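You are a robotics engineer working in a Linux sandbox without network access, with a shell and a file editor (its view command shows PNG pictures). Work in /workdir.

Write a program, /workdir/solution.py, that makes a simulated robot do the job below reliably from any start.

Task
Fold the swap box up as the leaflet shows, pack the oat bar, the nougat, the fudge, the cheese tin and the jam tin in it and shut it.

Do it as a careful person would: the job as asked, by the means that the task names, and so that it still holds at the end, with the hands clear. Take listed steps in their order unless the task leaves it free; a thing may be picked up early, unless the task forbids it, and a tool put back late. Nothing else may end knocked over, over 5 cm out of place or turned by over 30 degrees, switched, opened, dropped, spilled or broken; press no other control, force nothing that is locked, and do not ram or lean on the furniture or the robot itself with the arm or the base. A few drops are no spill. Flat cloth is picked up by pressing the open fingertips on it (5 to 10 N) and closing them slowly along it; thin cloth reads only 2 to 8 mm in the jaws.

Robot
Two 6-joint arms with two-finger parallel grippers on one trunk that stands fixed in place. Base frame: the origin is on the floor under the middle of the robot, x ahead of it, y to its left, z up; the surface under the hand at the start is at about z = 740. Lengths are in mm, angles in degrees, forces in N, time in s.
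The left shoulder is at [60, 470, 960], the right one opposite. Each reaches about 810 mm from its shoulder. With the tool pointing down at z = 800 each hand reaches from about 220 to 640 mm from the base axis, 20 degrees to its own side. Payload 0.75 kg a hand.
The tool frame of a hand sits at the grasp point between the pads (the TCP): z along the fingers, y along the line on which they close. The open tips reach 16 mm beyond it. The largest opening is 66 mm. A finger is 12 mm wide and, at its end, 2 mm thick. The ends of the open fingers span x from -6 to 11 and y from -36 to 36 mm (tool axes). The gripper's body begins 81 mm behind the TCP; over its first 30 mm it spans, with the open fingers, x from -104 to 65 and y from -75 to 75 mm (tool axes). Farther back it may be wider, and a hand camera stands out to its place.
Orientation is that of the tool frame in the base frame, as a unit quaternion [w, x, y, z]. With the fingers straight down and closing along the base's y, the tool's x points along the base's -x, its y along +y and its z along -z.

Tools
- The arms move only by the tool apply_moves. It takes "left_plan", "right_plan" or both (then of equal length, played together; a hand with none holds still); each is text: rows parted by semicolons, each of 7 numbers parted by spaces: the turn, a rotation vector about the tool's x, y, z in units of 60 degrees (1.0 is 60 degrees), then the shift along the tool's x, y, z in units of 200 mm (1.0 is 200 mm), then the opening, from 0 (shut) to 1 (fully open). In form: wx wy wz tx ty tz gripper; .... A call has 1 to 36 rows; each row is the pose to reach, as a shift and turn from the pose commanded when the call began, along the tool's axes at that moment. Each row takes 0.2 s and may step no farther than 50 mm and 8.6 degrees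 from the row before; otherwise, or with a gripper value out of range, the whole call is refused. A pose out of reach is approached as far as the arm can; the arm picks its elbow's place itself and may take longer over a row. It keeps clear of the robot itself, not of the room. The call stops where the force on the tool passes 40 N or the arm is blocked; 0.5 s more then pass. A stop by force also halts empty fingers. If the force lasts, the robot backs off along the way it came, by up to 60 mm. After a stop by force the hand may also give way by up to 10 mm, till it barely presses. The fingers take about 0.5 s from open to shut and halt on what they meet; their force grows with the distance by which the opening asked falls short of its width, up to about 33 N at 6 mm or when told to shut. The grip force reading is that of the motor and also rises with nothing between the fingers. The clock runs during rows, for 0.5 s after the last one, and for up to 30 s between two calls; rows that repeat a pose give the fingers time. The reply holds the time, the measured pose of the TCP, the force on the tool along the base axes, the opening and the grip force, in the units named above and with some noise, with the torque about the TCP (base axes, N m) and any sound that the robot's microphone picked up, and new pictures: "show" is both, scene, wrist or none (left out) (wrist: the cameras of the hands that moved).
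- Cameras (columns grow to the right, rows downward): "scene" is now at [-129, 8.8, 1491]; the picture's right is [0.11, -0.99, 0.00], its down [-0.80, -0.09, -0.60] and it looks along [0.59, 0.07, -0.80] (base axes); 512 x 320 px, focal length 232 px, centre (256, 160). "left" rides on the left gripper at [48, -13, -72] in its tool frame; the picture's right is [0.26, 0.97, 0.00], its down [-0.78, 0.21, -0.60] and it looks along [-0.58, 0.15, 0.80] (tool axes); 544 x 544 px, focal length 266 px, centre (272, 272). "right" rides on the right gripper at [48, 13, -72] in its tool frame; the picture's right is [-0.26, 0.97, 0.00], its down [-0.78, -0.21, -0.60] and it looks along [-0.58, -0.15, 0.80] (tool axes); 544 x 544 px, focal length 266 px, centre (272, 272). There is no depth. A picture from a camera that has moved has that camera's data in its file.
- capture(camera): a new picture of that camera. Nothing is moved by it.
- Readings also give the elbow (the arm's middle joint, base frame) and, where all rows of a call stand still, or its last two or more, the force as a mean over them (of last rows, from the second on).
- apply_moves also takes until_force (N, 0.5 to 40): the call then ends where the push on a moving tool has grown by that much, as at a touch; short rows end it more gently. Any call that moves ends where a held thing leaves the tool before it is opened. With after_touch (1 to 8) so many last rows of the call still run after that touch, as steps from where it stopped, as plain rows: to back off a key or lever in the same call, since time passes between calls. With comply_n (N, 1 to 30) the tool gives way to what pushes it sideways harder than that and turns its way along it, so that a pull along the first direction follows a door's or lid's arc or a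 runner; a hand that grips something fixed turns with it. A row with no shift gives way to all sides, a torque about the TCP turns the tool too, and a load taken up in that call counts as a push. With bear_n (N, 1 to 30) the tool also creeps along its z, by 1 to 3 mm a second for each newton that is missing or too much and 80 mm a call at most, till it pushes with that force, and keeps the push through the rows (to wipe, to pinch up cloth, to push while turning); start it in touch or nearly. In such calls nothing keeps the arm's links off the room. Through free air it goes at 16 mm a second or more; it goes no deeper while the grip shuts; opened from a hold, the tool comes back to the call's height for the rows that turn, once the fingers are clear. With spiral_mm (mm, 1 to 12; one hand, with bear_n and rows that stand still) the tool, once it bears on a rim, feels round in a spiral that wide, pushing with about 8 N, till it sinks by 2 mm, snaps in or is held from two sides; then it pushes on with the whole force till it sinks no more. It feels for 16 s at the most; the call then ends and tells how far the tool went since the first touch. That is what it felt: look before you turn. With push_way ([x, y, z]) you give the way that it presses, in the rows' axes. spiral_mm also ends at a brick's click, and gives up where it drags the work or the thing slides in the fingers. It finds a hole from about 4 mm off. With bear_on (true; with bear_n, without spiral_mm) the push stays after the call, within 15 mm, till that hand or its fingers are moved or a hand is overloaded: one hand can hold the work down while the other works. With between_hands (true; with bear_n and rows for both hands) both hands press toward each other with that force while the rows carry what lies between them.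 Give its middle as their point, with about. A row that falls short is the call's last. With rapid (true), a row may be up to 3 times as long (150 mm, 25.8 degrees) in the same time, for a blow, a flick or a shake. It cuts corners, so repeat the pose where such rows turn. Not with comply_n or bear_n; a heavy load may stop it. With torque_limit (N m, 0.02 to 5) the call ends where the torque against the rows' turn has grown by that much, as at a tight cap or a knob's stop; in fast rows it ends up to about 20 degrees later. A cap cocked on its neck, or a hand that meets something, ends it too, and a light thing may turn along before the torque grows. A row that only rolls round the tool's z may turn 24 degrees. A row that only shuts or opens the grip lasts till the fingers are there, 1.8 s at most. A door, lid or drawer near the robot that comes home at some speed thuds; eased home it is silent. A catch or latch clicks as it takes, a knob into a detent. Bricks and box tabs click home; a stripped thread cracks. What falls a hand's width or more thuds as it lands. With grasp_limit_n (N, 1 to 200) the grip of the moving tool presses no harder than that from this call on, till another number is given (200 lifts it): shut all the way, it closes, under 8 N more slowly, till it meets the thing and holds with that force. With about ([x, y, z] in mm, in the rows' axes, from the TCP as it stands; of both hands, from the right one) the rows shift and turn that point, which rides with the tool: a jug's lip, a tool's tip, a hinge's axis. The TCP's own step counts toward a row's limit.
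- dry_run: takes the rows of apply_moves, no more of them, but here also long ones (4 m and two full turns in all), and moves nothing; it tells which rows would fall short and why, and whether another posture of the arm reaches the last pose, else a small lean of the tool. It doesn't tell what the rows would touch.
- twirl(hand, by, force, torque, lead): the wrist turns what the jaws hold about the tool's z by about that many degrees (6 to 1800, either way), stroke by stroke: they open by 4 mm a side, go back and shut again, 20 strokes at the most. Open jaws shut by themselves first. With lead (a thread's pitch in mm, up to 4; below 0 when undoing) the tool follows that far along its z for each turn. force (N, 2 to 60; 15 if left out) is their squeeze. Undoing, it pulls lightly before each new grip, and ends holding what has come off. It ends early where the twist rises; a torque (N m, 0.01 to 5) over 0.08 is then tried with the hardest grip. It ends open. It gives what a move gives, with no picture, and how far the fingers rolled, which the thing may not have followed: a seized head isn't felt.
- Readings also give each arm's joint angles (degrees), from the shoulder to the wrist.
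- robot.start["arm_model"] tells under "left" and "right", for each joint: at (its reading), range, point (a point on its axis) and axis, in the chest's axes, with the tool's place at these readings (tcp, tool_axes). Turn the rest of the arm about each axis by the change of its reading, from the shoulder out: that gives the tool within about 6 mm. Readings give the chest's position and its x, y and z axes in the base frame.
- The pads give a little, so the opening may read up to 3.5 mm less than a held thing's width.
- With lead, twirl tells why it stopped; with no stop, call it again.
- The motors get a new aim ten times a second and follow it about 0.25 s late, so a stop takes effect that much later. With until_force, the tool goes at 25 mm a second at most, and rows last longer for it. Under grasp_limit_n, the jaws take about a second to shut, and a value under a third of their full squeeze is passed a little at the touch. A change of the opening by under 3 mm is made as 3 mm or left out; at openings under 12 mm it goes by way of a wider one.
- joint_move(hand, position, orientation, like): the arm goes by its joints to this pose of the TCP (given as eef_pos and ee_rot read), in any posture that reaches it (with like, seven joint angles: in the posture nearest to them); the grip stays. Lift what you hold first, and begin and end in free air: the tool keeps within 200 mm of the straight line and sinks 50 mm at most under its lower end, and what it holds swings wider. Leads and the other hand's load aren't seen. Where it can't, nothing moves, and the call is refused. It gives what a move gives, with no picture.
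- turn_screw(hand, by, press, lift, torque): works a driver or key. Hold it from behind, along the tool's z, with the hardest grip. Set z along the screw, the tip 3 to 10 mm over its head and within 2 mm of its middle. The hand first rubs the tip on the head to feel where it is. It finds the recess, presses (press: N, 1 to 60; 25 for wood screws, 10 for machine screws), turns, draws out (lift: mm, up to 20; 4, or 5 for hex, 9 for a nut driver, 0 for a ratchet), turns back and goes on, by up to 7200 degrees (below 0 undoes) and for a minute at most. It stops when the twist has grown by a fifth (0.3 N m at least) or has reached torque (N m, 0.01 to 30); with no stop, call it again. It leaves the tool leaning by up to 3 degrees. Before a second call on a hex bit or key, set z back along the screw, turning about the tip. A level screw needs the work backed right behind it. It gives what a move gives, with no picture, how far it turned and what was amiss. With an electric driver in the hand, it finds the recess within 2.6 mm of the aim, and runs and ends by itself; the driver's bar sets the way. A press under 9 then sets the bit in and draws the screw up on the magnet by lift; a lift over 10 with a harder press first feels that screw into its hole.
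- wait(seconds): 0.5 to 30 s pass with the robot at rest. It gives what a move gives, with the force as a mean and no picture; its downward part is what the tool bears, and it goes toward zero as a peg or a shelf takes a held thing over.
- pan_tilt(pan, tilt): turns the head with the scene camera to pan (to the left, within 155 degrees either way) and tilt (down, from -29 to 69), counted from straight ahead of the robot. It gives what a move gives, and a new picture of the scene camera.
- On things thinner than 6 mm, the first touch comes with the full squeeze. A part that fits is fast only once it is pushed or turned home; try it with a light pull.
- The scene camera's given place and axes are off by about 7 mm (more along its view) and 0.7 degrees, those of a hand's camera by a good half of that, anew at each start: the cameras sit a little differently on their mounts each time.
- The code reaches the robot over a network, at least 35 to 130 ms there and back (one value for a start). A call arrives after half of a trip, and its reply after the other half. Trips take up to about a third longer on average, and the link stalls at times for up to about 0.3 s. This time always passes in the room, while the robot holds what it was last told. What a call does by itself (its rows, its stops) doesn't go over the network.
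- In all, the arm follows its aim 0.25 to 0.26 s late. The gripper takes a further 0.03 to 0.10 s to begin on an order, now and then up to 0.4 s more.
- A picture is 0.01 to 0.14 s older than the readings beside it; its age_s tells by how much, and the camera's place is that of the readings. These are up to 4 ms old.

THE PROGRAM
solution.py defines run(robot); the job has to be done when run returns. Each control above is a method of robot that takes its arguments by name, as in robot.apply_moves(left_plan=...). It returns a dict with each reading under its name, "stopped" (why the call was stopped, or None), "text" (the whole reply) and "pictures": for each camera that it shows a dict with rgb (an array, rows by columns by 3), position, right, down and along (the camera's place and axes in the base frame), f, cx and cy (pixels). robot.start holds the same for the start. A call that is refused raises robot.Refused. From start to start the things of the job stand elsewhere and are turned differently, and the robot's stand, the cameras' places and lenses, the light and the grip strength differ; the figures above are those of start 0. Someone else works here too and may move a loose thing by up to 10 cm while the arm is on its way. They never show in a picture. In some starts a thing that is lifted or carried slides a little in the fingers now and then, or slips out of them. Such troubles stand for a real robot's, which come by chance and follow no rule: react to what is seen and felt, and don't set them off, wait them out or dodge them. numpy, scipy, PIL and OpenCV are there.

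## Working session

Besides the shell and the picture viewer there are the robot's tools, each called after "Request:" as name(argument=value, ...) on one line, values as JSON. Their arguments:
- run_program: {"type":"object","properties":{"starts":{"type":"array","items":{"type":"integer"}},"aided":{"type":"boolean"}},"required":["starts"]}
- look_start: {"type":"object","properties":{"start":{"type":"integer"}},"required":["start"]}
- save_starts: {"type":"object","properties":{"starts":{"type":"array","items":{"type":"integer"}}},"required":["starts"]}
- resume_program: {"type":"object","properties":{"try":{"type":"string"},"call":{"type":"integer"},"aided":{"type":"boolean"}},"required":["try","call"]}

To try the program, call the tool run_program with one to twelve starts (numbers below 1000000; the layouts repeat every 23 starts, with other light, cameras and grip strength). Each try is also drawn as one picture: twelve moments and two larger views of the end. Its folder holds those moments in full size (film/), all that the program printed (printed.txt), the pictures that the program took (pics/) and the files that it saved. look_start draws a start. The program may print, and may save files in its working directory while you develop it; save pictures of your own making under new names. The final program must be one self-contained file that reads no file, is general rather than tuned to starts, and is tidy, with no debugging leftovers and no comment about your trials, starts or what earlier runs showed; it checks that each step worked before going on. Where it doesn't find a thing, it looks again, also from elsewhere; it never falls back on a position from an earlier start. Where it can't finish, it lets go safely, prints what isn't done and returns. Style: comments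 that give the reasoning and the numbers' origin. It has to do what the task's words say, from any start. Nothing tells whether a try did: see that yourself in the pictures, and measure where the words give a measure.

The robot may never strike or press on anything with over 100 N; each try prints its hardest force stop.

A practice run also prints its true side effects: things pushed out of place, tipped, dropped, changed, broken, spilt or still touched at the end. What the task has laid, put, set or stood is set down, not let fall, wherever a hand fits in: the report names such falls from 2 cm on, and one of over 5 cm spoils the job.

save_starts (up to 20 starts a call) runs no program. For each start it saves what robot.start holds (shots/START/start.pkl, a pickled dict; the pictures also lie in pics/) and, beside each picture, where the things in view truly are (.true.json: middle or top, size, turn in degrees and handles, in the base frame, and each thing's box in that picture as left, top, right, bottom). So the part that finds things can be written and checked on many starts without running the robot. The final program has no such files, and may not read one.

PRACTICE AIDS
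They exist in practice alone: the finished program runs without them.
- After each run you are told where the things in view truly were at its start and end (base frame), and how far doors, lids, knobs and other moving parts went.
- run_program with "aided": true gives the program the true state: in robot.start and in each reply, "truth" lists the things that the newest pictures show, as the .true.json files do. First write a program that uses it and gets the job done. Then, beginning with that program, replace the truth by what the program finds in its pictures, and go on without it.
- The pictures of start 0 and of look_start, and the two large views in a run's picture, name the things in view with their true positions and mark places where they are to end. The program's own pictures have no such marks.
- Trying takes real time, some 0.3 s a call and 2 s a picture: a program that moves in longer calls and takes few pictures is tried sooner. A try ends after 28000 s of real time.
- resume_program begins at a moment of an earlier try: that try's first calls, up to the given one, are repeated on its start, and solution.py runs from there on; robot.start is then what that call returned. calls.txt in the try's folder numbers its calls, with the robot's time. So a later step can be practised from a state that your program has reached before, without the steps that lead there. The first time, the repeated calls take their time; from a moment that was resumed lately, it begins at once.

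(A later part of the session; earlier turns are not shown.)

```bash
cd /workdir && cat src/p4.py
```

```text
# A crease resists with about 0.31 N m. It springs all the way back from the first 16
# degrees, and keeps 0.59 of what it is bent beyond them. So a panel that is to stand
# square by itself has to be bent to about 165 degrees.
CREASE_TORQUE = 310.0   # N mm


class Job(Hands):
    """The leaflet's steps. Each method named in steps makes one try and looks at the result."""

    def __init__(self, robot):
        super().__init__(robot)
        self.finished = set()   # hinges felt to have gone all the way, and packed things
        self.sightings = {}

    def steps(self):
        """What is to be done, in order: its name, its test, and one try at it."""
        def over(hinge, angle, felt=False):
            return lambda: self.box[hinge] > angle and (not felt or hinge in self.finished)

        yield "finding the blank", lambda: self.box is not None, self.calibrate
        for su in (RIGHT, LEFT):
            name = f"{NAME_U[su]}_side"
            # From a side that leans out farther, the ears would bar the inner wall.
            yield name, over(name, 79), partial(self.side, su)
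        for su, sv in product((LEFT, RIGHT), (BACK, FRONT)):
            name = f"{NAME_U[su]}_{NAME_V[sv]}_ear"
            yield name, over(name, 80, felt=True), partial(self.ear, su, sv)
        yield "front wall", over("front_wall", 27), self.front_wall
        yield "inner wall", self.is_locked, self.inner_wall
        yield "back wall", over("back_wall", 18), self.back_wall
        for su in (RIGHT, LEFT):
            name = f"{NAME_U[su]}_wing"
            yield name, over(name, 75, felt=True), partial(self.wing, su)
        yield "flap", over("flap", 35), self.flap
        for thing in THINGS:
            yield (f"packing the {thing.name}", partial(self.finished.__contains__, thing.name),
                   partial(self.pack, thing))
        yield "shutting the lid", self.is_shut, self.shut

    def achieve(self, done, attempt, tries=8):
        troubled = False
        for tried in range(tries + 1):
            try:
                if troubled:
                    self.recover()
                    troubled = False
                if done():
                    return True
                if tried < tries:
                    attempt()
            except Trouble as trouble:
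                print(f"Backing off: {trouble}")
                troubled = True
        return False

    def leave(self):
        """Let go, and take both hands well away from the box."""
        self.back_off()
        for arm in (self.right, self.left):
            try:
                self.park(arm)
            except Trouble as trouble:
                print(f"The {arm.hand} hand stays where it is: {trouble}")

    # The sides

    def side(self, su):
        name, arm = NAME_U[su], self.left
        self.brace(HOLD_SIDE[su], ABOVE[su], AT_SIDE[su])
        angle = self.box[f"{name}_side"]
        # The right side is the far one: there the hand leans out, and sags more.
        far = su == RIGHT
        if angle < 4:
            self.expected = {f"{name}_side": 8}
            section = Section(self.box, arm, (su * HALF_U, -15), (su, 0), -su, lean=20 * far)
            self.prise(section, WALL, push=13, lift=4 if far else 2)
        else:
            # Folded so far over, the side bends its ears back against the base.
            self.expected = {f"{name}_side": 89, f"{name}_front_ear": -39, f"{name}_back_ear": -39}
            section = Section(self.box, arm, (su * HALF_U, 35), (su, 0), -su, lean=12 * far)
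            self.fold_over(section, angle)
        self.look(ABOVE[su])

    def prise(self, section, length, push, lift=0):
        """Lift a flat panel by friction on its cut edge, so that it stays up by 8 degrees.

        No finger gets under card that lies flat, but one pushed against the edge
        carries it up along its arc, while the other hand takes that push.
        """
        arm, holder, out = section.arm, section.arm.other, section.out
        self.reach(arm, section.pose(length + 6, 12))
        arm.land(3)
        holder.bear(18, side=out * 3, settle=3, bear_on=True)
        arm.bear(5, section.pose(length - 1, section.tip()[1]), side=-out * 8, step=1.5, settle=4)
        # The tip has to leave the table slowly, or it jumps off the 3 mm edge.
        d, z, t = section.tip()
        arm.go(*[section.pose(d, z + up, t=t) for up in (0, 0, 0, .3, .6, .9, 1.2, 1.5, 2, 2.5, 3)],
               load=-out * 8)
        if push > 9:
            holder.bear(18, side=out * (push - 5), settle=3, bear_on=True)
        arm.go(STAY, STAY, STAY, STAY, load=-out * push)
        d, _, t = section.tip()
        hinge, held = d - length, holder.tip()
        for first, last in ((5, 18), (20, 27), (28, 34)):
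            # The upward force that, together with the push, makes the crease's torque.
            up = (CREASE_TORQUE / length - push * sin(0.9 * last)) / cos(0.9 * last)
            angles = np.linspace(first, last, int((last - first) * length / 90) + 2)
            arm.go(*[section.pose(hinge + length * cos(a), z + length * sin(a), t=t) for a in angles],
                   load=-out * push + Z * (up + lift))
            slid = (holder.tip() - held) @ out
            if norm(section.tip()[:2] - [hinge + slid, z]) < length - 9:
                break       # the tip is off the edge
        holder.bear(17, side=out * 3, settle=1, bear_on=True)
        arm.go(section.pose(length + 8, section.tip()[1] + 4), load=0, step=4)
        arm.go(section.pose(length + 8, 50))
        arm.take_height()
        holder.bear(17, Pose(holder.pose.p), settle=2, bear_on=True)

    def fold_over(self, section, start):
        """Get a finger under a lifted side, and fold that right over onto the base."""
        arm, holder, out = section.arm, section.arm.other, section.out
        low = CARD / 2 + 5 * sin(section.lean)      # a leaning tip touches with its corner

        def behind(angle, radius, opening=30):
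            return section.pose(radius * cos(angle) + CARD / 2 * sin(angle),
                                low + radius * sin(angle) - CARD / 2 * cos(angle), 0, opening)

        self.reach(arm, section.pose(WALL + 6, 12, 11))
        arm.land(3)
        table = section.tip()[1]
        holder.bear(18, side=out * 3, settle=2, bear_on=True)
        # At first the edge rides on the finger's face, with the tip this far below it.
        under = min(12, WALL * sin(start))
        arm.go(section.pose(WALL * cos(start), table + WALL * sin(start) - under + 1, 11),
               STAY, STAY, load=-out * 7, step=2 if start < 25 else 5)
        arm.go(*[section.pose(WALL * cos(a), table + WALL * sin(a) - np.interp(a, (30, 65), (under, 14)),
                              np.interp(a, (40, 75), (11, 0)))
                 for a in np.arange(min(start, 60) + 3, 66, 4)], load=-out * 7 + Z * 2)
        # The jaws close meanwhile, to keep the idle finger off the other hand.
        arm.go(behind(75, 35, OPEN), behind(90, 35, 55), behind(110, 37, 40), step=8, load=-out * 5)
        arm.go(*[behind(a, 40) for a in (120, 130, 140, 150)], step=8, load=-out * 4 - Z * 10)
        for press, angle in ((16, 152), (21, 160), (25, 163)):
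            arm.bear(press, Pose(np.r_[behind(angle, 42).p[:2], arm.want.p[2]]), step=3)
            d, z, _ = section.tip()
            if not 0 < bearing(d, z - low) < 158:
                break
        arm.bear(10, settle=4)
        arm.go(*[behind(a, 38) for a in np.linspace(163, 70, 6)], section.pose(30, 65, 0, 30),
               step=15, load=0)
        arm.take_height()
        holder.bear(17, Pose(holder.pose.p), settle=2, bear_on=True)

    # The ears and the wings. They hang on panels that give way to a push, so they are
    # first twisted in the jaws, and then squeezed flat against those panels.

    def ear(self, su, sv):
        side, name = f"{NAME_U[su]}_side", f"{NAME_U[su]}_{NAME_V[sv]}_ear"
        self.brace(HOLD_EAR[su, sv], ABOVE[su], AT_EARS[su])
        box = self.box
        if box[name] < 55:
            self.expected = {side: 87, name: 76}
            self.twist_ear(su, sv, box[name], box[side])
        else:
            self.expected = {side: 87, name: 93}
            self.squeeze(name, box.point(su * HALF_U, sv * EAR_V, 48), Z, box.way(0, sv),
                         box.way(-su, 0), radius=34, start=72)
        self.look(ABOVE[su])

    def twist_ear(self, su, sv, start, side):
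        arm = self.left

        def pinch(angle, opening=0, up=0, side=87):
            # 30 mm out from the hinge, which leans with the side; the pads are 35 mm up.
            u = HALF_U + 35 * cos(side) / sin(side) - 30 * sin(angle)
            roll = max(angle, -20)      # as far as the tool can roll
            axes = frame(-Z, self.box.way(su * sv * cos(roll), sin(roll)))
            point = self.box.point(su * u, sv * (EAR_V + 30 * cos(angle)), 25 + up)
            return stretched(arm.hand, tip_at(point, axes, opening))

        self.reach(arm, pinch(start, 36, 35, side))
        arm.go(pinch(start, 36, 0, side), step=12)
        self.pinch_card(arm)
        angles = np.linspace(start, 162, int((162 - start) / 6.5))[1:]
        # An ear that is bent back scrapes on the card below it: carry it a little high.
        arm.go(*[pinch(a, up=3) for a in angles if a < 45], turn=8.2, load=Z * 2)
        arm.go(*[pinch(a) for a in angles if a >= 45], turn=8.2, load=0)
        arm.go(*[pinch(a) for a in np.linspace(162, 92, 10)[1:]], pinch(90, 24), STAY,
               pinch(90, 24, 35), pinch(90, 24, 70), turn=8.2)

    @staticmethod
    def pinch_card(arm):
        arm.grip(0)
        if not 0.8 < arm.pose.w < 6:        # one layer reads about 2 mm
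            raise Trouble("no card is in the jaws")

    def best_roll(self, arm, path):
        """The jaws work either way round: choose the way with the most room."""
        def margin(roll):
            rolled = [Pose(p, R @ roll, w) for p, R, w in path]
            body = min((middles[10:, 2] - radii[10:]).min()
                       for middles, radii in (spheres(arm.hand, pose) for pose in rolled))
            return min(arm.room(rolled), arm.gap(rolled), body - TABLE - 50)

        return max((np.eye(3), turned(Z * 180)), key=margin)

    def squeeze(self, name, end, toward, flat, inward, radius, start, lean=0, offset=0, aside=0):
        """Catch a half folded tab and its panel between the fingers, and shut them.

        end is the end of the hinge and toward leads along that to the hand. The tab
        points along flat at 0 degrees and along inward at 90. Fingertips are given in
        these two directions, the one behind the panel first. The hand leans inward by
        lean, works offset farther in, and comes and goes by way of aside.
        """
        arm, roll = self.left, np.eye(3)

        def fingers(back, front, up=-28, opening=None, leant=1, out=0, shift=offset):
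            back, front = (end + toward * up + flat * (a + out) + inward * (b + shift)
                           for a, b in (back, front))
            axes = frame(inward * sin(lean * leant) - toward * cos(lean * leant), front - back)
            opening = min(OPEN, norm(front - back)) if opening is None else opening
            return stretched(arm.hand, tip_at((back + front) / 2, axes @ roll, opening))

        def on_tab(angle):
            return radius * cos(angle) + CARD * sin(angle), radius * sin(angle) - CARD * cos(angle)

        edge, panel = on_tab(start)[0], (-radius, -CARD)
        first, last = ((-10, -32), (edge + 20, radius - 7)), (panel, (-radius, 15))
        roll = self.best_roll(arm, [fingers(*first, out=aside), fingers(*last)])
        self.reach(arm, fingers(*first, 45, OPEN, out=aside, shift=0))
        arm.go(fingers(*first, opening=OPEN, out=aside, shift=0),
               fingers(*first, opening=OPEN, shift=0), step=15)
        arm.go(fingers((-14, -5), (edge + 18, radius - 3)), step=6, turn=5)
        arm.drive(fingers((-20, -5), on_tab(92)), fingers(panel, on_tab(125), leant=0.5),
                  step=6, turn=5, within=5, most=8)
        arm.go(fingers(panel, on_tab(145), opening=0, leant=0), fingers(*last, opening=0, leant=0),
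               STAY, STAY, STAY, load=0, grasp_limit_n=200)
        if 2.5 < arm.pose.w < 9:            # two layers read 3 to 6 mm
            self.finished.add(name)
        wide = partial(fingers, (0, -30), (0, 36), leant=0, shift=0)
        arm.go(fingers(*last, opening=30, leant=0), wide(), wide(out=aside), wide(55, out=aside),
               step=15)

    def wing(self, su):
        name, arm = f"{NAME_U[su]}_wing", self.left
        self.carry(AT_LID[su])
        self.brace(HOLD_LID, OVER_LID)
        box = self.box
        hinge, along, inward = box.lid_frame(box["back_wall"], box["lid"])
        flat, roll = box.way(su, 0), np.eye(3)
        hinge = hinge + flat * WING_U

        def pinch(angle, opening=0, up=146):
            point = hinge + along * up + (flat * cos(angle) + inward * sin(angle)) * 26
            return tip_at(point, frame(-along, flat * sin(angle) - inward * cos(angle)) @ roll, opening)

        start = box[name]
        self.expected = {"back_wall": box["back_wall"], name: 60 if start < 40 else 92}
        if start < 40:
            roll = self.best_roll(arm, [pinch(a) for a in np.linspace(start, 125, 5)])
            self.reach(arm, pinch(start, OPEN, 205))
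            arm.go(pinch(start, OPEN), step=15)
            self.pinch_card(arm)
            arm.go(*[pinch(a) for a in np.linspace(start, 125, 18)[1:]], turn=8.2)
            arm.go(*[pinch(a) for a in np.linspace(125, 70, 8)[1:]], pinch(70, 30), STAY,
                   pinch(70, 30, 195), turn=8.2)
        else:       # the flap is in the way from above, so the hand comes in from the side
            self.squeeze(name, hinge + along * 170, along, flat, inward, radius=25, start=60,
                         lean=3, offset=10, aside=24)
        self.look(OVER_LID)

    # The front wall

    def before_front(self, d, z, opening, tilt, finger=-1):
        """The right hand with a fingertip d before the front hinge. Finger -1 is the outer one."""
        axes = self.astride(0, tilt).R
        return tip_at(self.box.point(0, -HALF_V - d, z), axes, opening, finger)

    def front_wall(self):
        """Bend the front wall up, with the wall top and the inner wall still in line with it."""
        arm, length = self.right, 101.5
        self.brace(HOLD_FRONT, FROM_FRONT, AT_FRONT)
        if self.box["front_wall"] < 4:
            self.expected = {"front_wall": 9}
            self.prise(Section(self.box, arm, (0, -HALF_V), (0, -1), -1), length, push=8)
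        else:
            self.expected = {"front_wall": 33}
            fork = partial(self.before_front, opening=50, tilt=38)
            self.reach(arm, fork(length + 7, 14))
            arm.land(3)
            table = self.box.local(arm.tip(-1))[2]
            arm.go(fork(length + 7, table + 1), fork(96, table + 1), fork(90, table + 6),
< truncated lines 294-370 >
...0], span[1])),
                      step=5, load=self.box.way(0, sin(slope), cos(slope)) * 6, most=14)

    # The back wall and the flap

    def from_behind(self, point, slope, opening=OPEN, finger=1):
        """The left hand, pointing down a panel of that slope. Finger 1 is the one below it."""
        axes = frame(-self.box.way(0, cos(slope), sin(slope)), self.box.way(0, sin(slope), -cos(slope)))
        return tip_at(point, axes, opening, finger)

    def back_wall(self):
        """Tip the box forward to lift the lid, fork that, and raise the back wall with it.

        The long lid bends the back wall's crease before its own. That one is left
        unbent until the end: once it is soft, the lid would fold too early.
        """
        left, right = self.left, self.right
        self.carry(AT_LID[RIGHT])
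        self.park(left)
        self.pinch_wall(40)
        box, grip = self.box, self.astride(20, u=40)
        self.expected = {"back_wall": 28}

        def tipped(angle):
            turn, edge = turned(box.way(angle, 0)), box.point(0, -HALF_V - CARD / 2)
            return Pose(edge + turn @ (grip.p - edge), turn @ grip.R, 0)

        def lifting(slope):
            hinge, along, inward = box.lid_frame(min(slope, 90), max(slope - 90, 0))
            return self.from_behind(hinge + along * 183 - inward * 2 + box.way(-40, 0), min(slope + 8, 85))

        right.go(*[tipped(a) for a in (5, 10, 15, 20)])
        # The flap's end is now 115 mm up, and 3.5 mm more for each degree of the back wall.
        fork = self.from_behind(box.point(-40, 300, 98 + 3.5 * box["back_wall"]), 35)
        left.jump(moved(fork, Z * 150 - fork.R[:, 2] * 60))
        left.go(moved(fork, -fork.R[:, 2] * 60), fork)
        right.go(*[tipped(a) for a in (15, 10, 5, 0, -3)], load=-Z * 8)
        left.go(*[lifting(slope) for slope in range(30, 101, 5)])
        left.go(*[lifting(slope) for slope in range(100, 24, -8)])
        left.go(moved(left.want, box.way(0, 8, -12)), moved(left.want, box.way(0, 75, 15)))
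        right.go(tipped(0), load=0)
        self.release_wall()
        self.look(OVER_LID)

    def flap(self):
        arm = self.left
        self.carry(AT_LID[LEFT])
        self.brace(HOLD_LID, OVER_LID)
        box = self.box
        start = box["flap"], box["back_wall"], box["lid"]

        def pinch(flap, back_wall, lid, opening=0, radius=14):
            hinge, along, inward = box.lid_frame(back_wall, lid)
            point = hinge + along * LID + (along * cos(flap) + inward * sin(flap)) * radius
            return self.from_behind(point, back_wall + lid + flap, opening, 0)

        self.expected = {"back_wall": 27, "flap": 56}
        self.reach(arm, pinch(*start, OPEN, 70))
        arm.go(pinch(*start, OPEN), step=15)
        self.pinch_card(arm)
        arm.go(*[pinch(*angles) for angles in np.linspace(start, (115, 24, 3), 17)[1:]], turn=8.2)
        arm.go(pinch(85, 25, 2), pinch(58, 26, 0), pinch(58, 26, 0, 40), STAY,
               pinch(58, 26, 0, 40, 75), turn=8.2)
        self.look(OVER_LID)

    # Packing

    def is_sighted(self, thing):
        """Other things and their shadows get marks of up to 0.6."""
        return thing.name in self.sightings and self.sightings[thing.name].mark > 0.65

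    def search(self, thing):
        """Look over the table and into the box, noting also the things still to come."""
        aims = [(330, -250), (500, -250), tuple(self.box.origin[:2]), (400, -400), (400, -100),
                (250, -250), (600, -250)]
        for k, aim in enumerate(aims):
            self.aim_camera(self.right, np.r_[aim, TABLE], 330, (8, 0, 0) if k != 2 else (25, 60, 0))
            view = self.view(self.right)
            for other in THINGS:
                known = self.sightings.get(other.name)
                if other.name not in self.finished and not self.is_sighted(other):
                    seen = sight(view, other, np.r_[aim, TABLE + THING_HEIGHT + 1], (150, 240))
                    if seen.mark > (known.mark if known else 0.45):
                        self.sightings[other.name] = seen
            if self.is_sighted(thing):
                break
        if thing.name not in self.sightings:
            raise Trouble(f"the {thing.name} isn't in sight")

    def inspect(self, thing, grasp, near):
        """Look at a thing from 62 mm behind its grasp, where it shows between the fingers."""
        arm, hover = self.right, Pose(grasp.p - grasp.R[:, 2] * 62, grasp.R, OPEN)
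        if norm(arm.want.p - hover.p) > 20:
            self.reach(arm, hover)
        # Glare on a label moves off it when the camera moves.
        for shift in (0, Z * 40 + unit(level(SHOULDER[arm.hand] - hover.p)) * Y * 60):
            arm.go(moved(hover, shift), STAY)
            view = self.view(arm)
            for half in (24, 130):
                seen = sight(view, thing, near, (half, half))
                if seen.mark > 0.6:
                    return seen
        return None

    def plan(self, thing, seen):
        """A grasp of the thing and the pose that sets it down level, both within reach.

        The jaws close across a bar. The hand leans along it as far as the reach calls
        for, and across it only if it must; more than 15 degrees would miss its side.
        A thing that can't go straight to its slot is first moved to a free place.
        """
        arm, opening = self.right, min(OPEN, thing.size[1] + 26)

        def grasp(top, heading, along, across):
            axes = turned(Z * (heading - 90)) @ turned(-Y * across) @ leaning(along, 90)
            # The lower fingertip ends 2 to 4 mm over the ground.
            depth = THING_HEIGHT / 2 - max(4, 2 + opening / 2 * sin(abs(across)))
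            return tip_at(top - Z * THING_HEIGHT / 2 - axes[:, 2] * depth / axes[2, 2], axes, opening)

        others = [s.top for name, s in self.sightings.items() if name != thing.name]
        spare = max(grid((400, -260, TABLE + THING_HEIGHT), (60, 90), 30),
                    key=lambda place: min([norm(place - top) for top in others], default=0))
        slot = self.box.point(*thing.slot, CARD + THING_HEIGHT)
        headings = range(-150, 181, 30) if is_tin(thing) else (seen.heading, seen.heading + 180)
        leans = list(product(range(0, 36, 5), (0,) if is_tin(thing) else (0, -8, 8, -15, 15)))
        # A tin lies so near the front wall that the fingers can't lean back far.
        for top, turn, most in ((slot, self.box.yaw, 15 if is_tin(thing) else 35), (spare, 0, 35)):
            for heading, (along, across) in sorted(product(headings, leans), key=lambda option: (
                    option[1][0] + 2.5 * abs(option[1][1]) - 4 * sin(option[0]))):
                pick, put = grasp(seen.top, heading, along, across), grasp(top, 90 + turn, along, across)
                path = [moved(pick, Z * 75), pick, *between(pick, put, 100, 45)]
                if along <= most and arm.room(path) > 0:
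                    return pick, put, top
        raise Trouble(f"the {thing.name} is out of reach")

    def route(self, thing, pick, put):
        """A thing stays low until it has to pass the walls, so that a slip is a short fall."""
        gate = -HALF_V - 60
        if self.box.local(pick.p)[1] < gate:
            before = moved(put, self.box.way(0, min(0, gate - self.box.local(put.p)[1])))
            path = [moved(pick, Z * 30), moved(before, Z * 28), moved(before, Z * 65)]
        else:
            path = [moved(pick, Z * 68)]
        # It goes down as soon as it is 10 mm past the inner wall, and so misses the ears.
        inside = min(0, -74 + thing.size[0] / 2 - thing.slot[1])
        early = moved(put, self.box.way(0, inside))
        return path + [moved(early, Z * 62), moved(early, Z * 22), moved(put, Z * 16)]

    def is_stowed(self, thing, seen):
        """Near its slot, and clear of where the wings and the flap come down."""
        u, v, _ = self.box.local(seen.top + top_outline(thing, seen.heading)[0]).T
        return (np.abs(u).max() < 89 and -74 < v.min() and v.max() < 92
                and norm(self.box.local(seen.top)[:2] - thing.slot) < 18)

    def pack(self, thing):
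        arm = self.right
        self.carry(AT_PACK)
        if norm(self.left.want.p - PARKED["left"]) > 20:
            self.park(self.left)
        if not self.is_sighted(thing):
            self.search(thing)
        seen = self.sightings.pop(thing.name)
        pick, put, top = self.plan(thing, seen)

        # It may have been moved since: the last look comes just before the grasp.
        now = self.inspect(thing, pick, seen.top)
        if now is None:
            return
        if self.is_stowed(thing, now):
            return self.finished.add(thing.name)
        turn = (now.heading - seen.heading + 90) % 180 - 90
        if norm(now.top - seen.top) > 15 or abs(turn) > 15:
            self.sightings[thing.name] = now._replace(mark=1)
            return
        turn = turned(Z * turn)
        pick = Pose(now.top + turn @ (pick.p - seen.top), turn @ pick.R, pick.w)
        arm.go(moved(pick, -pick.R[:, 2] * 45), pick, step=12)
        arm.grip(0, force=thing.grip)
        width = arm.pose.w
        if abs(width - thing.size[1]) > 7:
            raise Trouble(f"the {thing.name} isn't in the jaws")

        arm.carrying = True
        arm.go(*[pose._replace(w=0) for pose in self.route(thing, pick, put)], step=20)
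        if arm.pose.w < width - 6:
            raise Trouble(f"the {thing.name} has slipped out")
        arm.land(3)
        arm.carrying = False
        arm.go(Pose(w=min(OPEN, width + 8)), STAY, load=0)
        arm.by(-put.R[:, 2] * 62, step=15)
        arm.take_height()
        now = self.inspect(thing, put, top)
        if now and self.is_stowed(thing, now):
            self.finished.add(thing.name)
        elif now:
            self.sightings[thing.name] = now._replace(mark=1)

    # Shutting

    def is_shut(self):
        return "lid" in self.finished and self.box["lid"] > 90 and self.box["flap"] > 70

    def shut(self):
        """Swing the lid over, tuck its flap in behind the inner wall and press it home."""
        left, right = self.left, self.right
        self.look(OVER_LID)
        slope = self.box["back_wall"] + self.box["lid"]
        if slope < 100:
            self.carry(AT_PACK)
        self.expected = {"back_wall": 88, "lid": 94, "flap": 85}
        if slope < 100:
            self.swing_lid()
        else:
            self.reach(right, self.on_lid(slope - 5, gap=35))
        if slope < 165:
            self.tuck_flap(slope if slope >= 100 else 156)
        right.go(self.on_lid(179, flap=0), step=5)
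        right.land(12)
        right.bear(20)
        # A thing under the flap or a wing would hold the lid 14 mm up.
        if self.box.local(right.tip())[2] < WALL + CARD + 7:
            self.finished.add("lid")
            self.box = self.box.bent(**self.expected)
            del self.expected["back_wall"]
        self.leave()
        self.link.call("wait", seconds=3)       # a lid that doesn't hold has risen by then
        self.look(FROM_FRONT)

    def swing_lid(self):
        """The left fingertips raise the back wall by the lid, and bend that to 66 degrees."""
        left, right, box = self.left, self.right, self.box

        def pushing(back_wall, lid, slope, up, gap=CARD):
            hinge, along, inward = box.lid_frame(back_wall, lid)
            return tip_at(hinge + along * up - inward * gap, leaning(90 - slope, box.yaw - 90))

        # A lid that has been bent before is pushed near its hinge, so that it stays straight.
        lid = box["lid"]
        start = box["back_wall"], lid, 22, 152 if lid < 10 else 50
        self.park(left)
        self.pinch_wall()
        first = pushing(*start, gap=12)
        self.reach(left, moved(first, box.way(0, 55, 15)))
        left.go(first)
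        right.go(load=-Z * 4)
        left.go(*[pushing(*step) for step in np.linspace(start, (90, max(lid, 8), 26, start[3] - 12), 10)],
                pushing(90, max(lid, 18), 28, 140), step=12)
        # The right hand leans out of the lid's way, and stays as a stop for the box.
        right.go(self.before_front(2, 20, 32, 0), STAY,
                 *[self.before_front(2 + tilt / 60, 20 + 0.3 * tilt, 32, tilt) for tilt in (15, 30, 45, 55)],
                 load=0)
        left.go(*[pushing(90, max(lid, angle), 26 + angle / 4, up)
                  for angle, up in ((28, 138), (40, 132), (50, 120), (60, 105))], step=10)
        right.by(box.way(0, -70, 10))
        left.go(pushing(90, 66, 42, 100), step=5)
        right.go(tip_at(box.point(0, -150, 160), self.on_lid(156).R), self.on_lid(156, gap=35),
                 self.on_lid(161), step=20)
        left.go(pushing(90, 66, 42, 100, gap=50), tip_at(box.point(0, 135, 110), left.want.R))

    def on_lid(self, slope, flap=None, lean=30, gap=3.5):
        """The right hand with a finger on the lid and, given its angle, one on the flap.

        Both are 28 mm from the flap's crease, on the outside.
        """
        hinge, along, inward = self.box.lid_frame(90, slope - 90)
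        crease = hinge + along * LID
        upper = crease - along * 28 - inward * gap
        if flap is None:
            return tip_at(upper, self.astride(0, lean).R)
        lower = (crease + (along * cos(flap) + inward * sin(flap)) * 28
                 + (along * sin(flap) - inward * cos(flap)) * 3.5)
        span = upper - lower
        return tip_at((upper + lower) / 2, frame(np.cross(span, self.box.way(1, 0)), span), norm(span))

    def tuck_flap(self, slope):
        """With the left hand as a stop behind the box, push the flap in and lower the lid."""
        left, right, box = self.left, self.right, self.box
        right.go(*[self.on_lid(s) for s in np.arange(slope, 161, 5)], self.on_lid(161), step=10)
        stop = partial(tip_at, axes=leaning(10, box.yaw - 90, 180), opening=OPEN)
        left.jump(stop(box.point(0, 135, 110)))
        left.go(stop(box.point(0, 125, 12)), stop(box.point(0, 100, 12)), step=15)
        left.land(8)
        left.go(load=box.way(0, -5, -18))
        right.go(self.on_lid(161, lean=10), self.on_lid(161, 20), self.on_lid(161, 50), step=8, turn=5)
        # At 112 degrees the flap's end passes inside the inner wall.
        right.drive(*[self.on_lid(161, flap) for flap in (65, 80, 95, 112)], step=5, turn=5,
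                    load=box.way(0, 8), most=20)
        right.go(self.on_lid(166, 112), self.on_lid(171, 112), step=4)
        right.go(self.on_lid(171, 90), self.on_lid(172, 55), self.on_lid(173, 30), self.on_lid(176, 10),
                 step=5, turn=5, load=0)


def run(robot):
    job = Job(robot)
    steps = list(job.steps())
    for k, (_, done, attempt) in enumerate(steps):
        if not job.achieve(done, attempt):
            print("Not done: " + ", ".join(name.replace("_", " ") for name, *_ in steps[k:]))
            break
    else:
        print("The box is folded, packed and shut.")
    job.leave()
```

```bash
cd /workdir && cat src/p1.py
```

```text
"""Fold the swap box as the leaflet shows, pack the five things in it and shut it.

The program has three parts:
  * Arm moves a soft arm accurately, by allowing for its friction and its give.
  * View, fit and measure lay a jointed model of the box over the pictures. The
    flat blank also serves as the target on which arms and cameras are calibrated.
  * Job does the leaflet's steps. Each is a loop: look, act, look whether it worked.

Lengths are in mm, angles in degrees and forces in N.
"""
import re
from collections import namedtuple
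from contextlib import suppress
from functools import partial
from itertools import product

import cv2
import numpy as np
from scipy.spatial.transform import Rotation

X, Y, Z = np.eye(3)
TABLE = 740.0


class Trouble(Exception):
    """A move or a look has failed: the hands have to back off and look again."""


# ------------------------------------------------------------------- geometry

def sin(angle):
    return np.sin(np.radians(angle))


def cos(angle):
    return np.cos(np.radians(angle))


def bearing(x, y):
    return np.degrees(np.arctan2(y, x))


def norm(v):
    return np.linalg.norm(v, axis=-1)


def unit(v):
    return np.asarray(v, float) / norm(v)


def level(v):
    """The horizontal part of a vector."""
    return v * (X + Y)


def turned(vector):
    """The matrix of a rotation vector."""
    return cv2.Rodrigues(np.radians(np.array(vector, float)))[0]


def turn_of(matrix):
    """The rotation vector of a matrix."""
    return Rotation.from_matrix(matrix).as_rotvec(degrees=True)


def frame(fingers, jaws):
    """Tool axes from the way the fingers point and the line on which they close."""
    z = unit(fingers)
    y = unit(jaws - z * (jaws @ z))
    return np.c_[np.cross(y, z), y, z]


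def leaning(tilt, heading, roll=0):
    """Tool axes with the fingertips leading by tilt toward heading.

    At roll 0 the jaws are level and the hand's bulky side (-x) is on top.
    """
    ahead = turned(Z * heading)[:, 0]
    axes = frame(ahead * sin(tilt) - Z * cos(tilt), np.cross(Z, ahead))
    return axes @ turned(Z * roll)


# The TCP's place, the tool's axes and the opening. None leaves a part as it is.
Pose = namedtuple("Pose", "p R w", defaults=(None, None, None))
STAY = Pose()
OPEN = 66.0
TIP = 16.0      # from the TCP to the fingertips


def tip_at(point, axes, opening=0, finger=0):
    """The pose with one fingertip (1 or -1, by the tool's y) or their middle at point."""
    return Pose(point - axes @ [0, finger * opening / 2, TIP], axes, opening)


def moved(pose, shift):
    return pose._replace(p=pose.p + shift)


def between(a, b, step, turn):
    """Even steps from pose a to pose b. An order to shut is given at once."""
    swing = turn_of(a.R.T @ b.R)
    count = max(1, int(np.ceil(max(norm(b.p - a.p) / step, norm(swing) / turn))))
    return [Pose(a.p + (b.p - a.p) * k, a.R @ turned(swing * k),
                 a.w + (b.w - a.w) * k if b.w > 0 else 0)
            for k in np.arange(1, count + 1) / count]


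# ------------------------------------------------------------------- the arms

# From robot.start["arm_model"]. The joints are counted as waist, shoulder, elbow,
# forearm roll, wrist pitch and tool roll.
SIDE = {"left": 1, "right": -1}
SHOULDER = {hand: np.array([60.0, 470.0 * side, 960.0]) for hand, side in SIDE.items()}
UPPER_ARM, FOREARM, HAND = 305.94, 300.0, 200.0
CRANK = 11.31       # the elbow sits this far off the upper arm's zero line
LOWEST = np.array([-175, -104, 2, -175, -105, -175])
HIGHEST = np.array([175, 70, 178, 175, 126, 175])
# N m per radian, measured as the give of the tool under a known push.
STIFFNESS = np.array([60.0, 400, 400, 90, 150, 60])
# The front top edge (x, z) of the robot's own deck, as dry_run reports it.
DECK = (175.0, 833.0)


def chain(hand, q):
    """The joints' points and axes, the TCP and the tool's axes at joint angles q."""
    waist = turned(Z * q[0])
    upper = waist @ [sin(q[1] + CRANK), 0, cos(q[1] + CRANK)]
    elbow = SHOULDER[hand] + upper * UPPER_ARM
    fore = waist @ turned(Y * (q[1] + q[2] - 90))
    wrist = elbow + fore[:, 0] * FOREARM
    rolled = fore @ turned(X * q[3])
    end = rolled @ turned(Y * q[4]) @ turned(X * q[5])
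    R = np.c_[-end[:, 2], end[:, 1], end[:, 0]]
    points = np.array([SHOULDER[hand]] * 2 + [elbow] + [wrist] * 3)
    axes = np.array([Z, waist[:, 1], waist[:, 1], fore[:, 0], rolled[:, 1], R[:, 2]])
    return points, axes, wrist + R[:, 2] * HAND, R


def forward(hand, q):
    return chain(hand, q)[2:]


def jacobian(hand, q):
    """The TCP's shift (m) and turn (radians) for a radian of each joint."""
    points, axes, p, _ = chain(hand, q)
    return np.c_[np.cross(axes, p - points) / 1000, axes].T


def inverse(hand, p, R, near=None):
    """Joint angles with the elbow up and the wrist nearest to near, or None."""
    w = p - R[:, 2] * HAND - SHOULDER[hand]
    out, span = np.hypot(*w[:2]), norm(w)
    if not 60 < span < UPPER_ARM + FOREARM - 0.5:
        return None
    corner = (UPPER_ARM ** 2 + span ** 2 - FOREARM ** 2) / (2 * UPPER_ARM * span)
    upper = bearing(out, w[2]) + np.degrees(np.arccos(corner))
    fore = bearing(out - UPPER_ARM * cos(upper), w[2] - UPPER_ARM * sin(upper))
    waist, shoulder = bearing(*w[:2]), 90 - upper - CRANK
    end = (turned(Z * waist) @ turned(-Y * fore)).T @ np.c_[R[:, 2], R[:, 1], -R[:, 0]]
    wrist = Rotation.from_matrix(end).as_euler("XYX", degrees=True)
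    if near is not None:
        both = np.array([wrist, wrist * [1, -1, 1] + [180, 0, 180]])
        both += 360 * np.round((near[3:] - both) / 360) * [1, 0, 1]
        wrist = both[np.abs(both - near[3:]).sum(1).argmin()]
    return np.r_[waist, shoulder, 90 - shoulder - fore, wrist]


def stretched(hand, pose):
    """The pose, leant about its fingertips if that keeps the wrist within 585 mm."""
    out = level(pose.p - pose.R[:, 2] * HAND - SHOULDER[hand])
    lean = np.degrees(max(0, norm(out) - 585) / (HAND + TIP))
    return tip_at(pose.p + pose.R[:, 2] * TIP, turned(np.cross(unit(out), Z) * lean) @ pose.R, pose.w)


def spheres(hand, pose):
    """Middles and radii of spheres that cover fingers (the first ten), hand and forearm."""
    camera = -13 * SIDE[hand]
    rows = [(0, side * (pose.w / 2 + r * 0.45), z, r) for side in (-1, 1)
            for z, r in ((11, 5), (-3, 9), (-22, 15), (-45, 20), (-68, 18))]
    rows += [(0, y, -93, 16) for y in range(-60, 61, 20)]               # finger rail
    rows += [(0, 0, z, 36) for z in (-125, -150, -185, -215)]           # motors
    rows += [(-83, 0, -122, 29), (-52, 0, -135, 22)]                    # bulky side
    rows += [(52, camera, -80, 15), (30, camera, -85, 10)]              # camera
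    rows = np.array(rows, float)
    middles, radii = pose.p + rows[:, :3] @ pose.R.T, rows[:, 3]
    q = inverse(hand, pose.p, pose.R)
    if q is None:
        return middles, radii
    elbow, wrist = chain(hand, q)[0][2:4]
    return np.r_[middles, np.linspace(wrist, elbow, 7)[1:]], np.r_[radii, [28] * 6]


def trailing(q, way, press):
    """How far each joint comes to rest beyond its command, by friction and sag.

    way is 1 for a joint that last turned up and -1 for one that turned down. The
    figures are measured in free air. Those of shoulder and elbow grow with the
    weight that they carry, and a downward press of 22 N takes that weight off.
    """
    upper, fore = sin(q[1] + CRANK), sin(q[1] + q[2])
    up = np.array([-0.13, 0.2 + 0.1 * upper, -0.04, -0.23, -0.24, -0.23])
    down = np.array([0.12, 0.07 + 1.38 * upper + 1.13 * fore, 0.07 + 0.9 * fore,
                     0.23, 0.27, 0.25])
    down[1:3] = up[1:3] + (down - up)[1:3] * np.clip(1 - press / 22, 0, 1)
    return (up + down) / 2 + (up - down) / 2 * way


class Link:
    """The calls to the robot, its newest readings and the clicks that it has heard."""

    def __init__(self, robot):
        self.robot = robot
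        self.last = robot.start
        self.clicks = 0

    def call(self, name, **arguments):
        try:
            self.last = getattr(self.robot, name)(**arguments)
        except self.robot.Refused as refusal:
            raise Trouble(f"{name} was refused: {refusal}") from None
        self.clicks += self.last["text"].count("click")
        return self.last

    def picture(self, camera):
        return self.robot.capture(camera=camera)["pictures"][camera]


class Arm:
    """One arm, moved in calibrated coordinates.

    want is where the tool should be and load the force that it should exert there.
    command is what the robot has been told in order to bring that about.
    """

    def __init__(self, link, hand, lens):
        self.link, self.hand, self.lens = link, hand, lens
        self.other = None
        self.way = np.zeros(6)
        self.carrying = False
        self.reset()

    def reset(self):
        """After a stop the robot takes the measured pose for the commanded one."""
        self.want, self.command = self.pose, self.reading
        self.load = np.zeros(3)

    @property
    def reading(self):
        last = self.link.last
        axes = Rotation.from_quat(np.roll(last[f"{self.hand}_ee_rot"], -1)).as_matrix()
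        return Pose(np.array(last[f"{self.hand}_eef_pos"], float), axes,
                    min(OPEN, last[f"{self.hand}_grip_width"]))

    @property
    def q(self):
        """The joint angles, worked out from the pose, which is read more finely."""
        side = -SIDE[self.hand]
        read = np.delete(self.link.last[f"{self.hand}_joint angles"], 2)
        q = inverse(self.hand, *self.reading[:2], read * [side, 1, 1, side, 1, side])
        return read * [side, 1, 1, side, 1, side] if q is None else q

    @property
    def pose(self):
        p, R = forward(self.hand, self.q + self.lens.errors[:6])
        return Pose(p + self.lens.errors[6:9], R, self.reading.w)

    @property
    def pressing(self):
        return self.load[2] < -1

    def tip(self, finger=0):
        p, R, w = self.pose
        return p + R @ [0, finger * w / 2, TIP]

    def joints(self, pose, near=None):
        """The joint readings that put the tool at pose, or None."""
        offsets, shift = self.lens.errors[:6], self.lens.errors[6:9]
        q = inverse(self.hand, pose.p - shift, pose.R,
                    None if near is None else near + offsets)
        return None if q is None else q - offsets

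    def gap(self, path):
        """The least room between this arm on a path and the other one."""
        theirs, sizes = spheres(self.other.hand, self.other.pose)
        return min((norm(mine[:, None] - theirs) - radii[:, None] - sizes).min()
                   for mine, radii in (spheres(self.hand, pose) for pose in path))

    def room(self, path):
        """The least margin on a path, in degrees or mm. Below 0 it can't be followed.

        A joint needs 8 degrees to its stops for the offsets that go adds. The robot
        keeps about 14 mm between the hand and its deck, and judges by its readings.
        """
        q, least = None, np.inf
        for pose in path:
            q = self.joints(pose, q)
            if q is None:
                return -np.inf
            middles, radii = spheres(self.hand, Pose(*forward(self.hand, q), pose.w))
            deck = norm(np.maximum(middles[:, [0, 2]] - DECK, 0)) - radii
            least = min(least, *(q - LOWEST - 8), *(HIGHEST - q - 8), deck.min() - 14)
        return least

    def go(self, *poses, step=30, turn=7, load=None, **options):
        """Move through poses, at step mm and turn degrees a row, exerting load."""
        path = [self.want]
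        for pose in poses or [STAY]:
            parts = (old if new is None else new for old, new in zip(path[-1], pose))
            path += between(path[-1], Pose(*parts), step, turn)
        load = self.load if load is None else load + np.zeros(3)
        # A sudden change of load would swing the arm into the 40 N stop.
        ramp = 3 if np.abs(load - self.load).max() > 3 else 1
        path = path[1:] + [path[-1]] * (ramp + 1 - len(path))
        if self.gap(path) < min(0, self.gap([self.want]) - 2):
            raise Trouble("the hands would meet")

        q, way = self.joints(self.want, self.q), self.way
        rows, creep = [self.command], 0
        for i, pose in enumerate(path):
            before, q = q, self.joints(pose, q)
            if q is None or before is None:
                raise Trouble("a pose is out of reach")
            # A joint's friction has changed sides after 0.15 degrees of travel.
            way = np.clip(way + (q - before) / 0.15, -1, 1)
            force = self.load + (load - self.load) * min(1, (i + 1) / ramp)
            p, R = self._aim(q, way, force)
            if "bear_n" in options:     # the robot then sees to the height itself
                creep = p[2] - self._aim(q, way, np.r_[force[:2], self.load[2]])[0][2]
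            rows += between(rows[-1], Pose(p - Z * creep, R, pose.w), 48, 8.4)
        self.want, self.load, self.way = path[-1], load, way
        self._send(rows[1:], options)
        if "bear_n" in options:
            self.command = moved(self.command, Z * creep)
            self.take_height()

    def _aim(self, q, way, force):
        """The command under which the arm rests at q and exerts force."""
        give = np.degrees(jacobian(self.hand, q)[:3].T @ force / STIFFNESS)
        return forward(self.hand, q - trailing(q, way, -force[2]) + give)

    def _send(self, rows, options):
        stops = 0
        while rows:
            p, R, _ = self.command
            part = rows[:36]
            table = [np.r_[turn_of(R.T @ row.R) / 60, R.T @ (row.p - p) / 200,
                           np.clip(row.w / OPEN, 0, 1)] for row in part]
            options[f"{self.hand}_plan"] = ";".join(
                " ".join(f"{value:.5f}" for value in row) for row in table)
            if "bear_n" in options:
                options["push_way"] = list(R.T @ -Z)
            reply = self.link.call("apply_moves", **options)
            stops += bool(reply["stopped"])
            count = self._rows_done(reply, stops) or len(part)
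            self.command, rows = part[count - 1], rows[count:]
            if reply["stopped"]:
                # Take up the path again, and the other hand's press, which a stop ends.
                self.command = self.reading._replace(w=self.command.w)
                rows = between(self.command, part[count - 1], 20, 5) + rows
                press = -self.other.load[2]
                self.other.reset()
                if press > 1:
                    self.other.bear(press, settle=3, bear_on=True)

    def _rows_done(self, reply, stops):
        """The row at which a call has ended early for a harmless reason, if it has."""
        text, stopped = reply["text"], reply["stopped"]
        if stopped:
            # Card that springs out of the jaws is reported like a dropped thing, and
            # a hand that holds the box down can wedge itself as the box shifts.
            row = re.search(r"stopped in row (\d+)", text)
            sprung = "held thing left" in text and not self.carrying
            self.carrying &= "held thing left" not in text
            wedged = f"({self.other.hand} hand)" in stopped and self.other.pressing
            if row and (sprung or wedged) and stops < 3:
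                return int(row[1])
            self.other.reset()
        elif "out of reach" in text:
            short = re.search(r"row (\d+):.*?short by ([\d.]+) mm and ([\d.]+) deg", text)
            if short and float(short[2]) < 4 and float(short[3]) < 7:
                return int(short[1])
        else:
            return None
        self.reset()
        raise Trouble(stopped or "a pose is out of reach")

    def take_height(self):
        """Go on from the height at which the tool has come to rest."""
        shift = Z * (self.pose.p[2] - self.want.p[2])
        self.want, self.command = moved(self.want, shift), moved(self.command, shift)

    def by(self, shift, **options):
        self.go(Pose(self.want.p + shift), **options)

    def grip(self, opening, force=200):
        """Set the opening, and wait until the fingers are there or have met something."""
        self.go(Pose(w=opening), STAY, STAY, grasp_limit_n=force)
        for _ in range(5):
            width = self.pose.w
            if abs(width - opening) < 3:
                return
            self.go(STAY, STAY)
            if abs(self.pose.w - width) < 0.5:
                return

    def bear(self, press, *poses, side=0, settle=6, **options):
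        """Press down with a known force, and push sideways with side."""
        self.go(*poses, *[STAY] * settle, load=side - Z * press, bear_n=press, **options)

    def land(self, press=4):
        """Creep down until the tool rests on something."""
        for settle in (9, 4, 4, 4, 4):
            height = self.pose.p[2]
            self.bear(press, settle=settle)
            if abs(self.pose.p[2] - height) < 0.3:
                return

    def drive(self, *poses, within=4, most=25, **options):
        """Go, then lean on what resists, with up to most N, until the tool is there."""
        self.go(*poses, **options)
        for _ in range(3):
            short = self.want.p - self.pose.p
            if norm(short) < within:
                return
            J = jacobian(self.hand, self.q)[:3]
            force = self.load + 0.7 * np.linalg.solve(J / STIFFNESS @ J.T, short / 1000)
            self.go(load=force * min(1, most / norm(force)))

    def jump(self, pose):
        """Go through free air by the joints, so that the wrist can't wind up."""
        start, end = self.joints(self.want, self.q), self.joints(pose)
        if start is None or end is None:
            raise Trouble("a pose is out of reach")
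        count = int(np.abs(end - start).max() / 15) + 1
        floor, path = min(pose.p[2], self.want.p[2]), []
        for q in np.linspace(start, end, count + 1)[1:]:
            p, R = forward(self.hand, q + self.lens.errors[:6])
            p = p + self.lens.errors[6:9]
            path.append(Pose(np.r_[p[:2], max(p[2], floor)], R, pose.w))
        self.go(*path, step=45, turn=8, load=0)
        # Nothing is touched here, so what is missing is an error in command. Up to
        # 2 degrees of it are the wrist's own friction.
        slip = self.pose.R @ self.want.R.T
        slip = slip if norm(turn_of(slip)) > 2 else np.eye(3)
        p, R, w = self.command
        self.command = Pose(p + self.pose.p - self.want.p, slip @ R, w)
```

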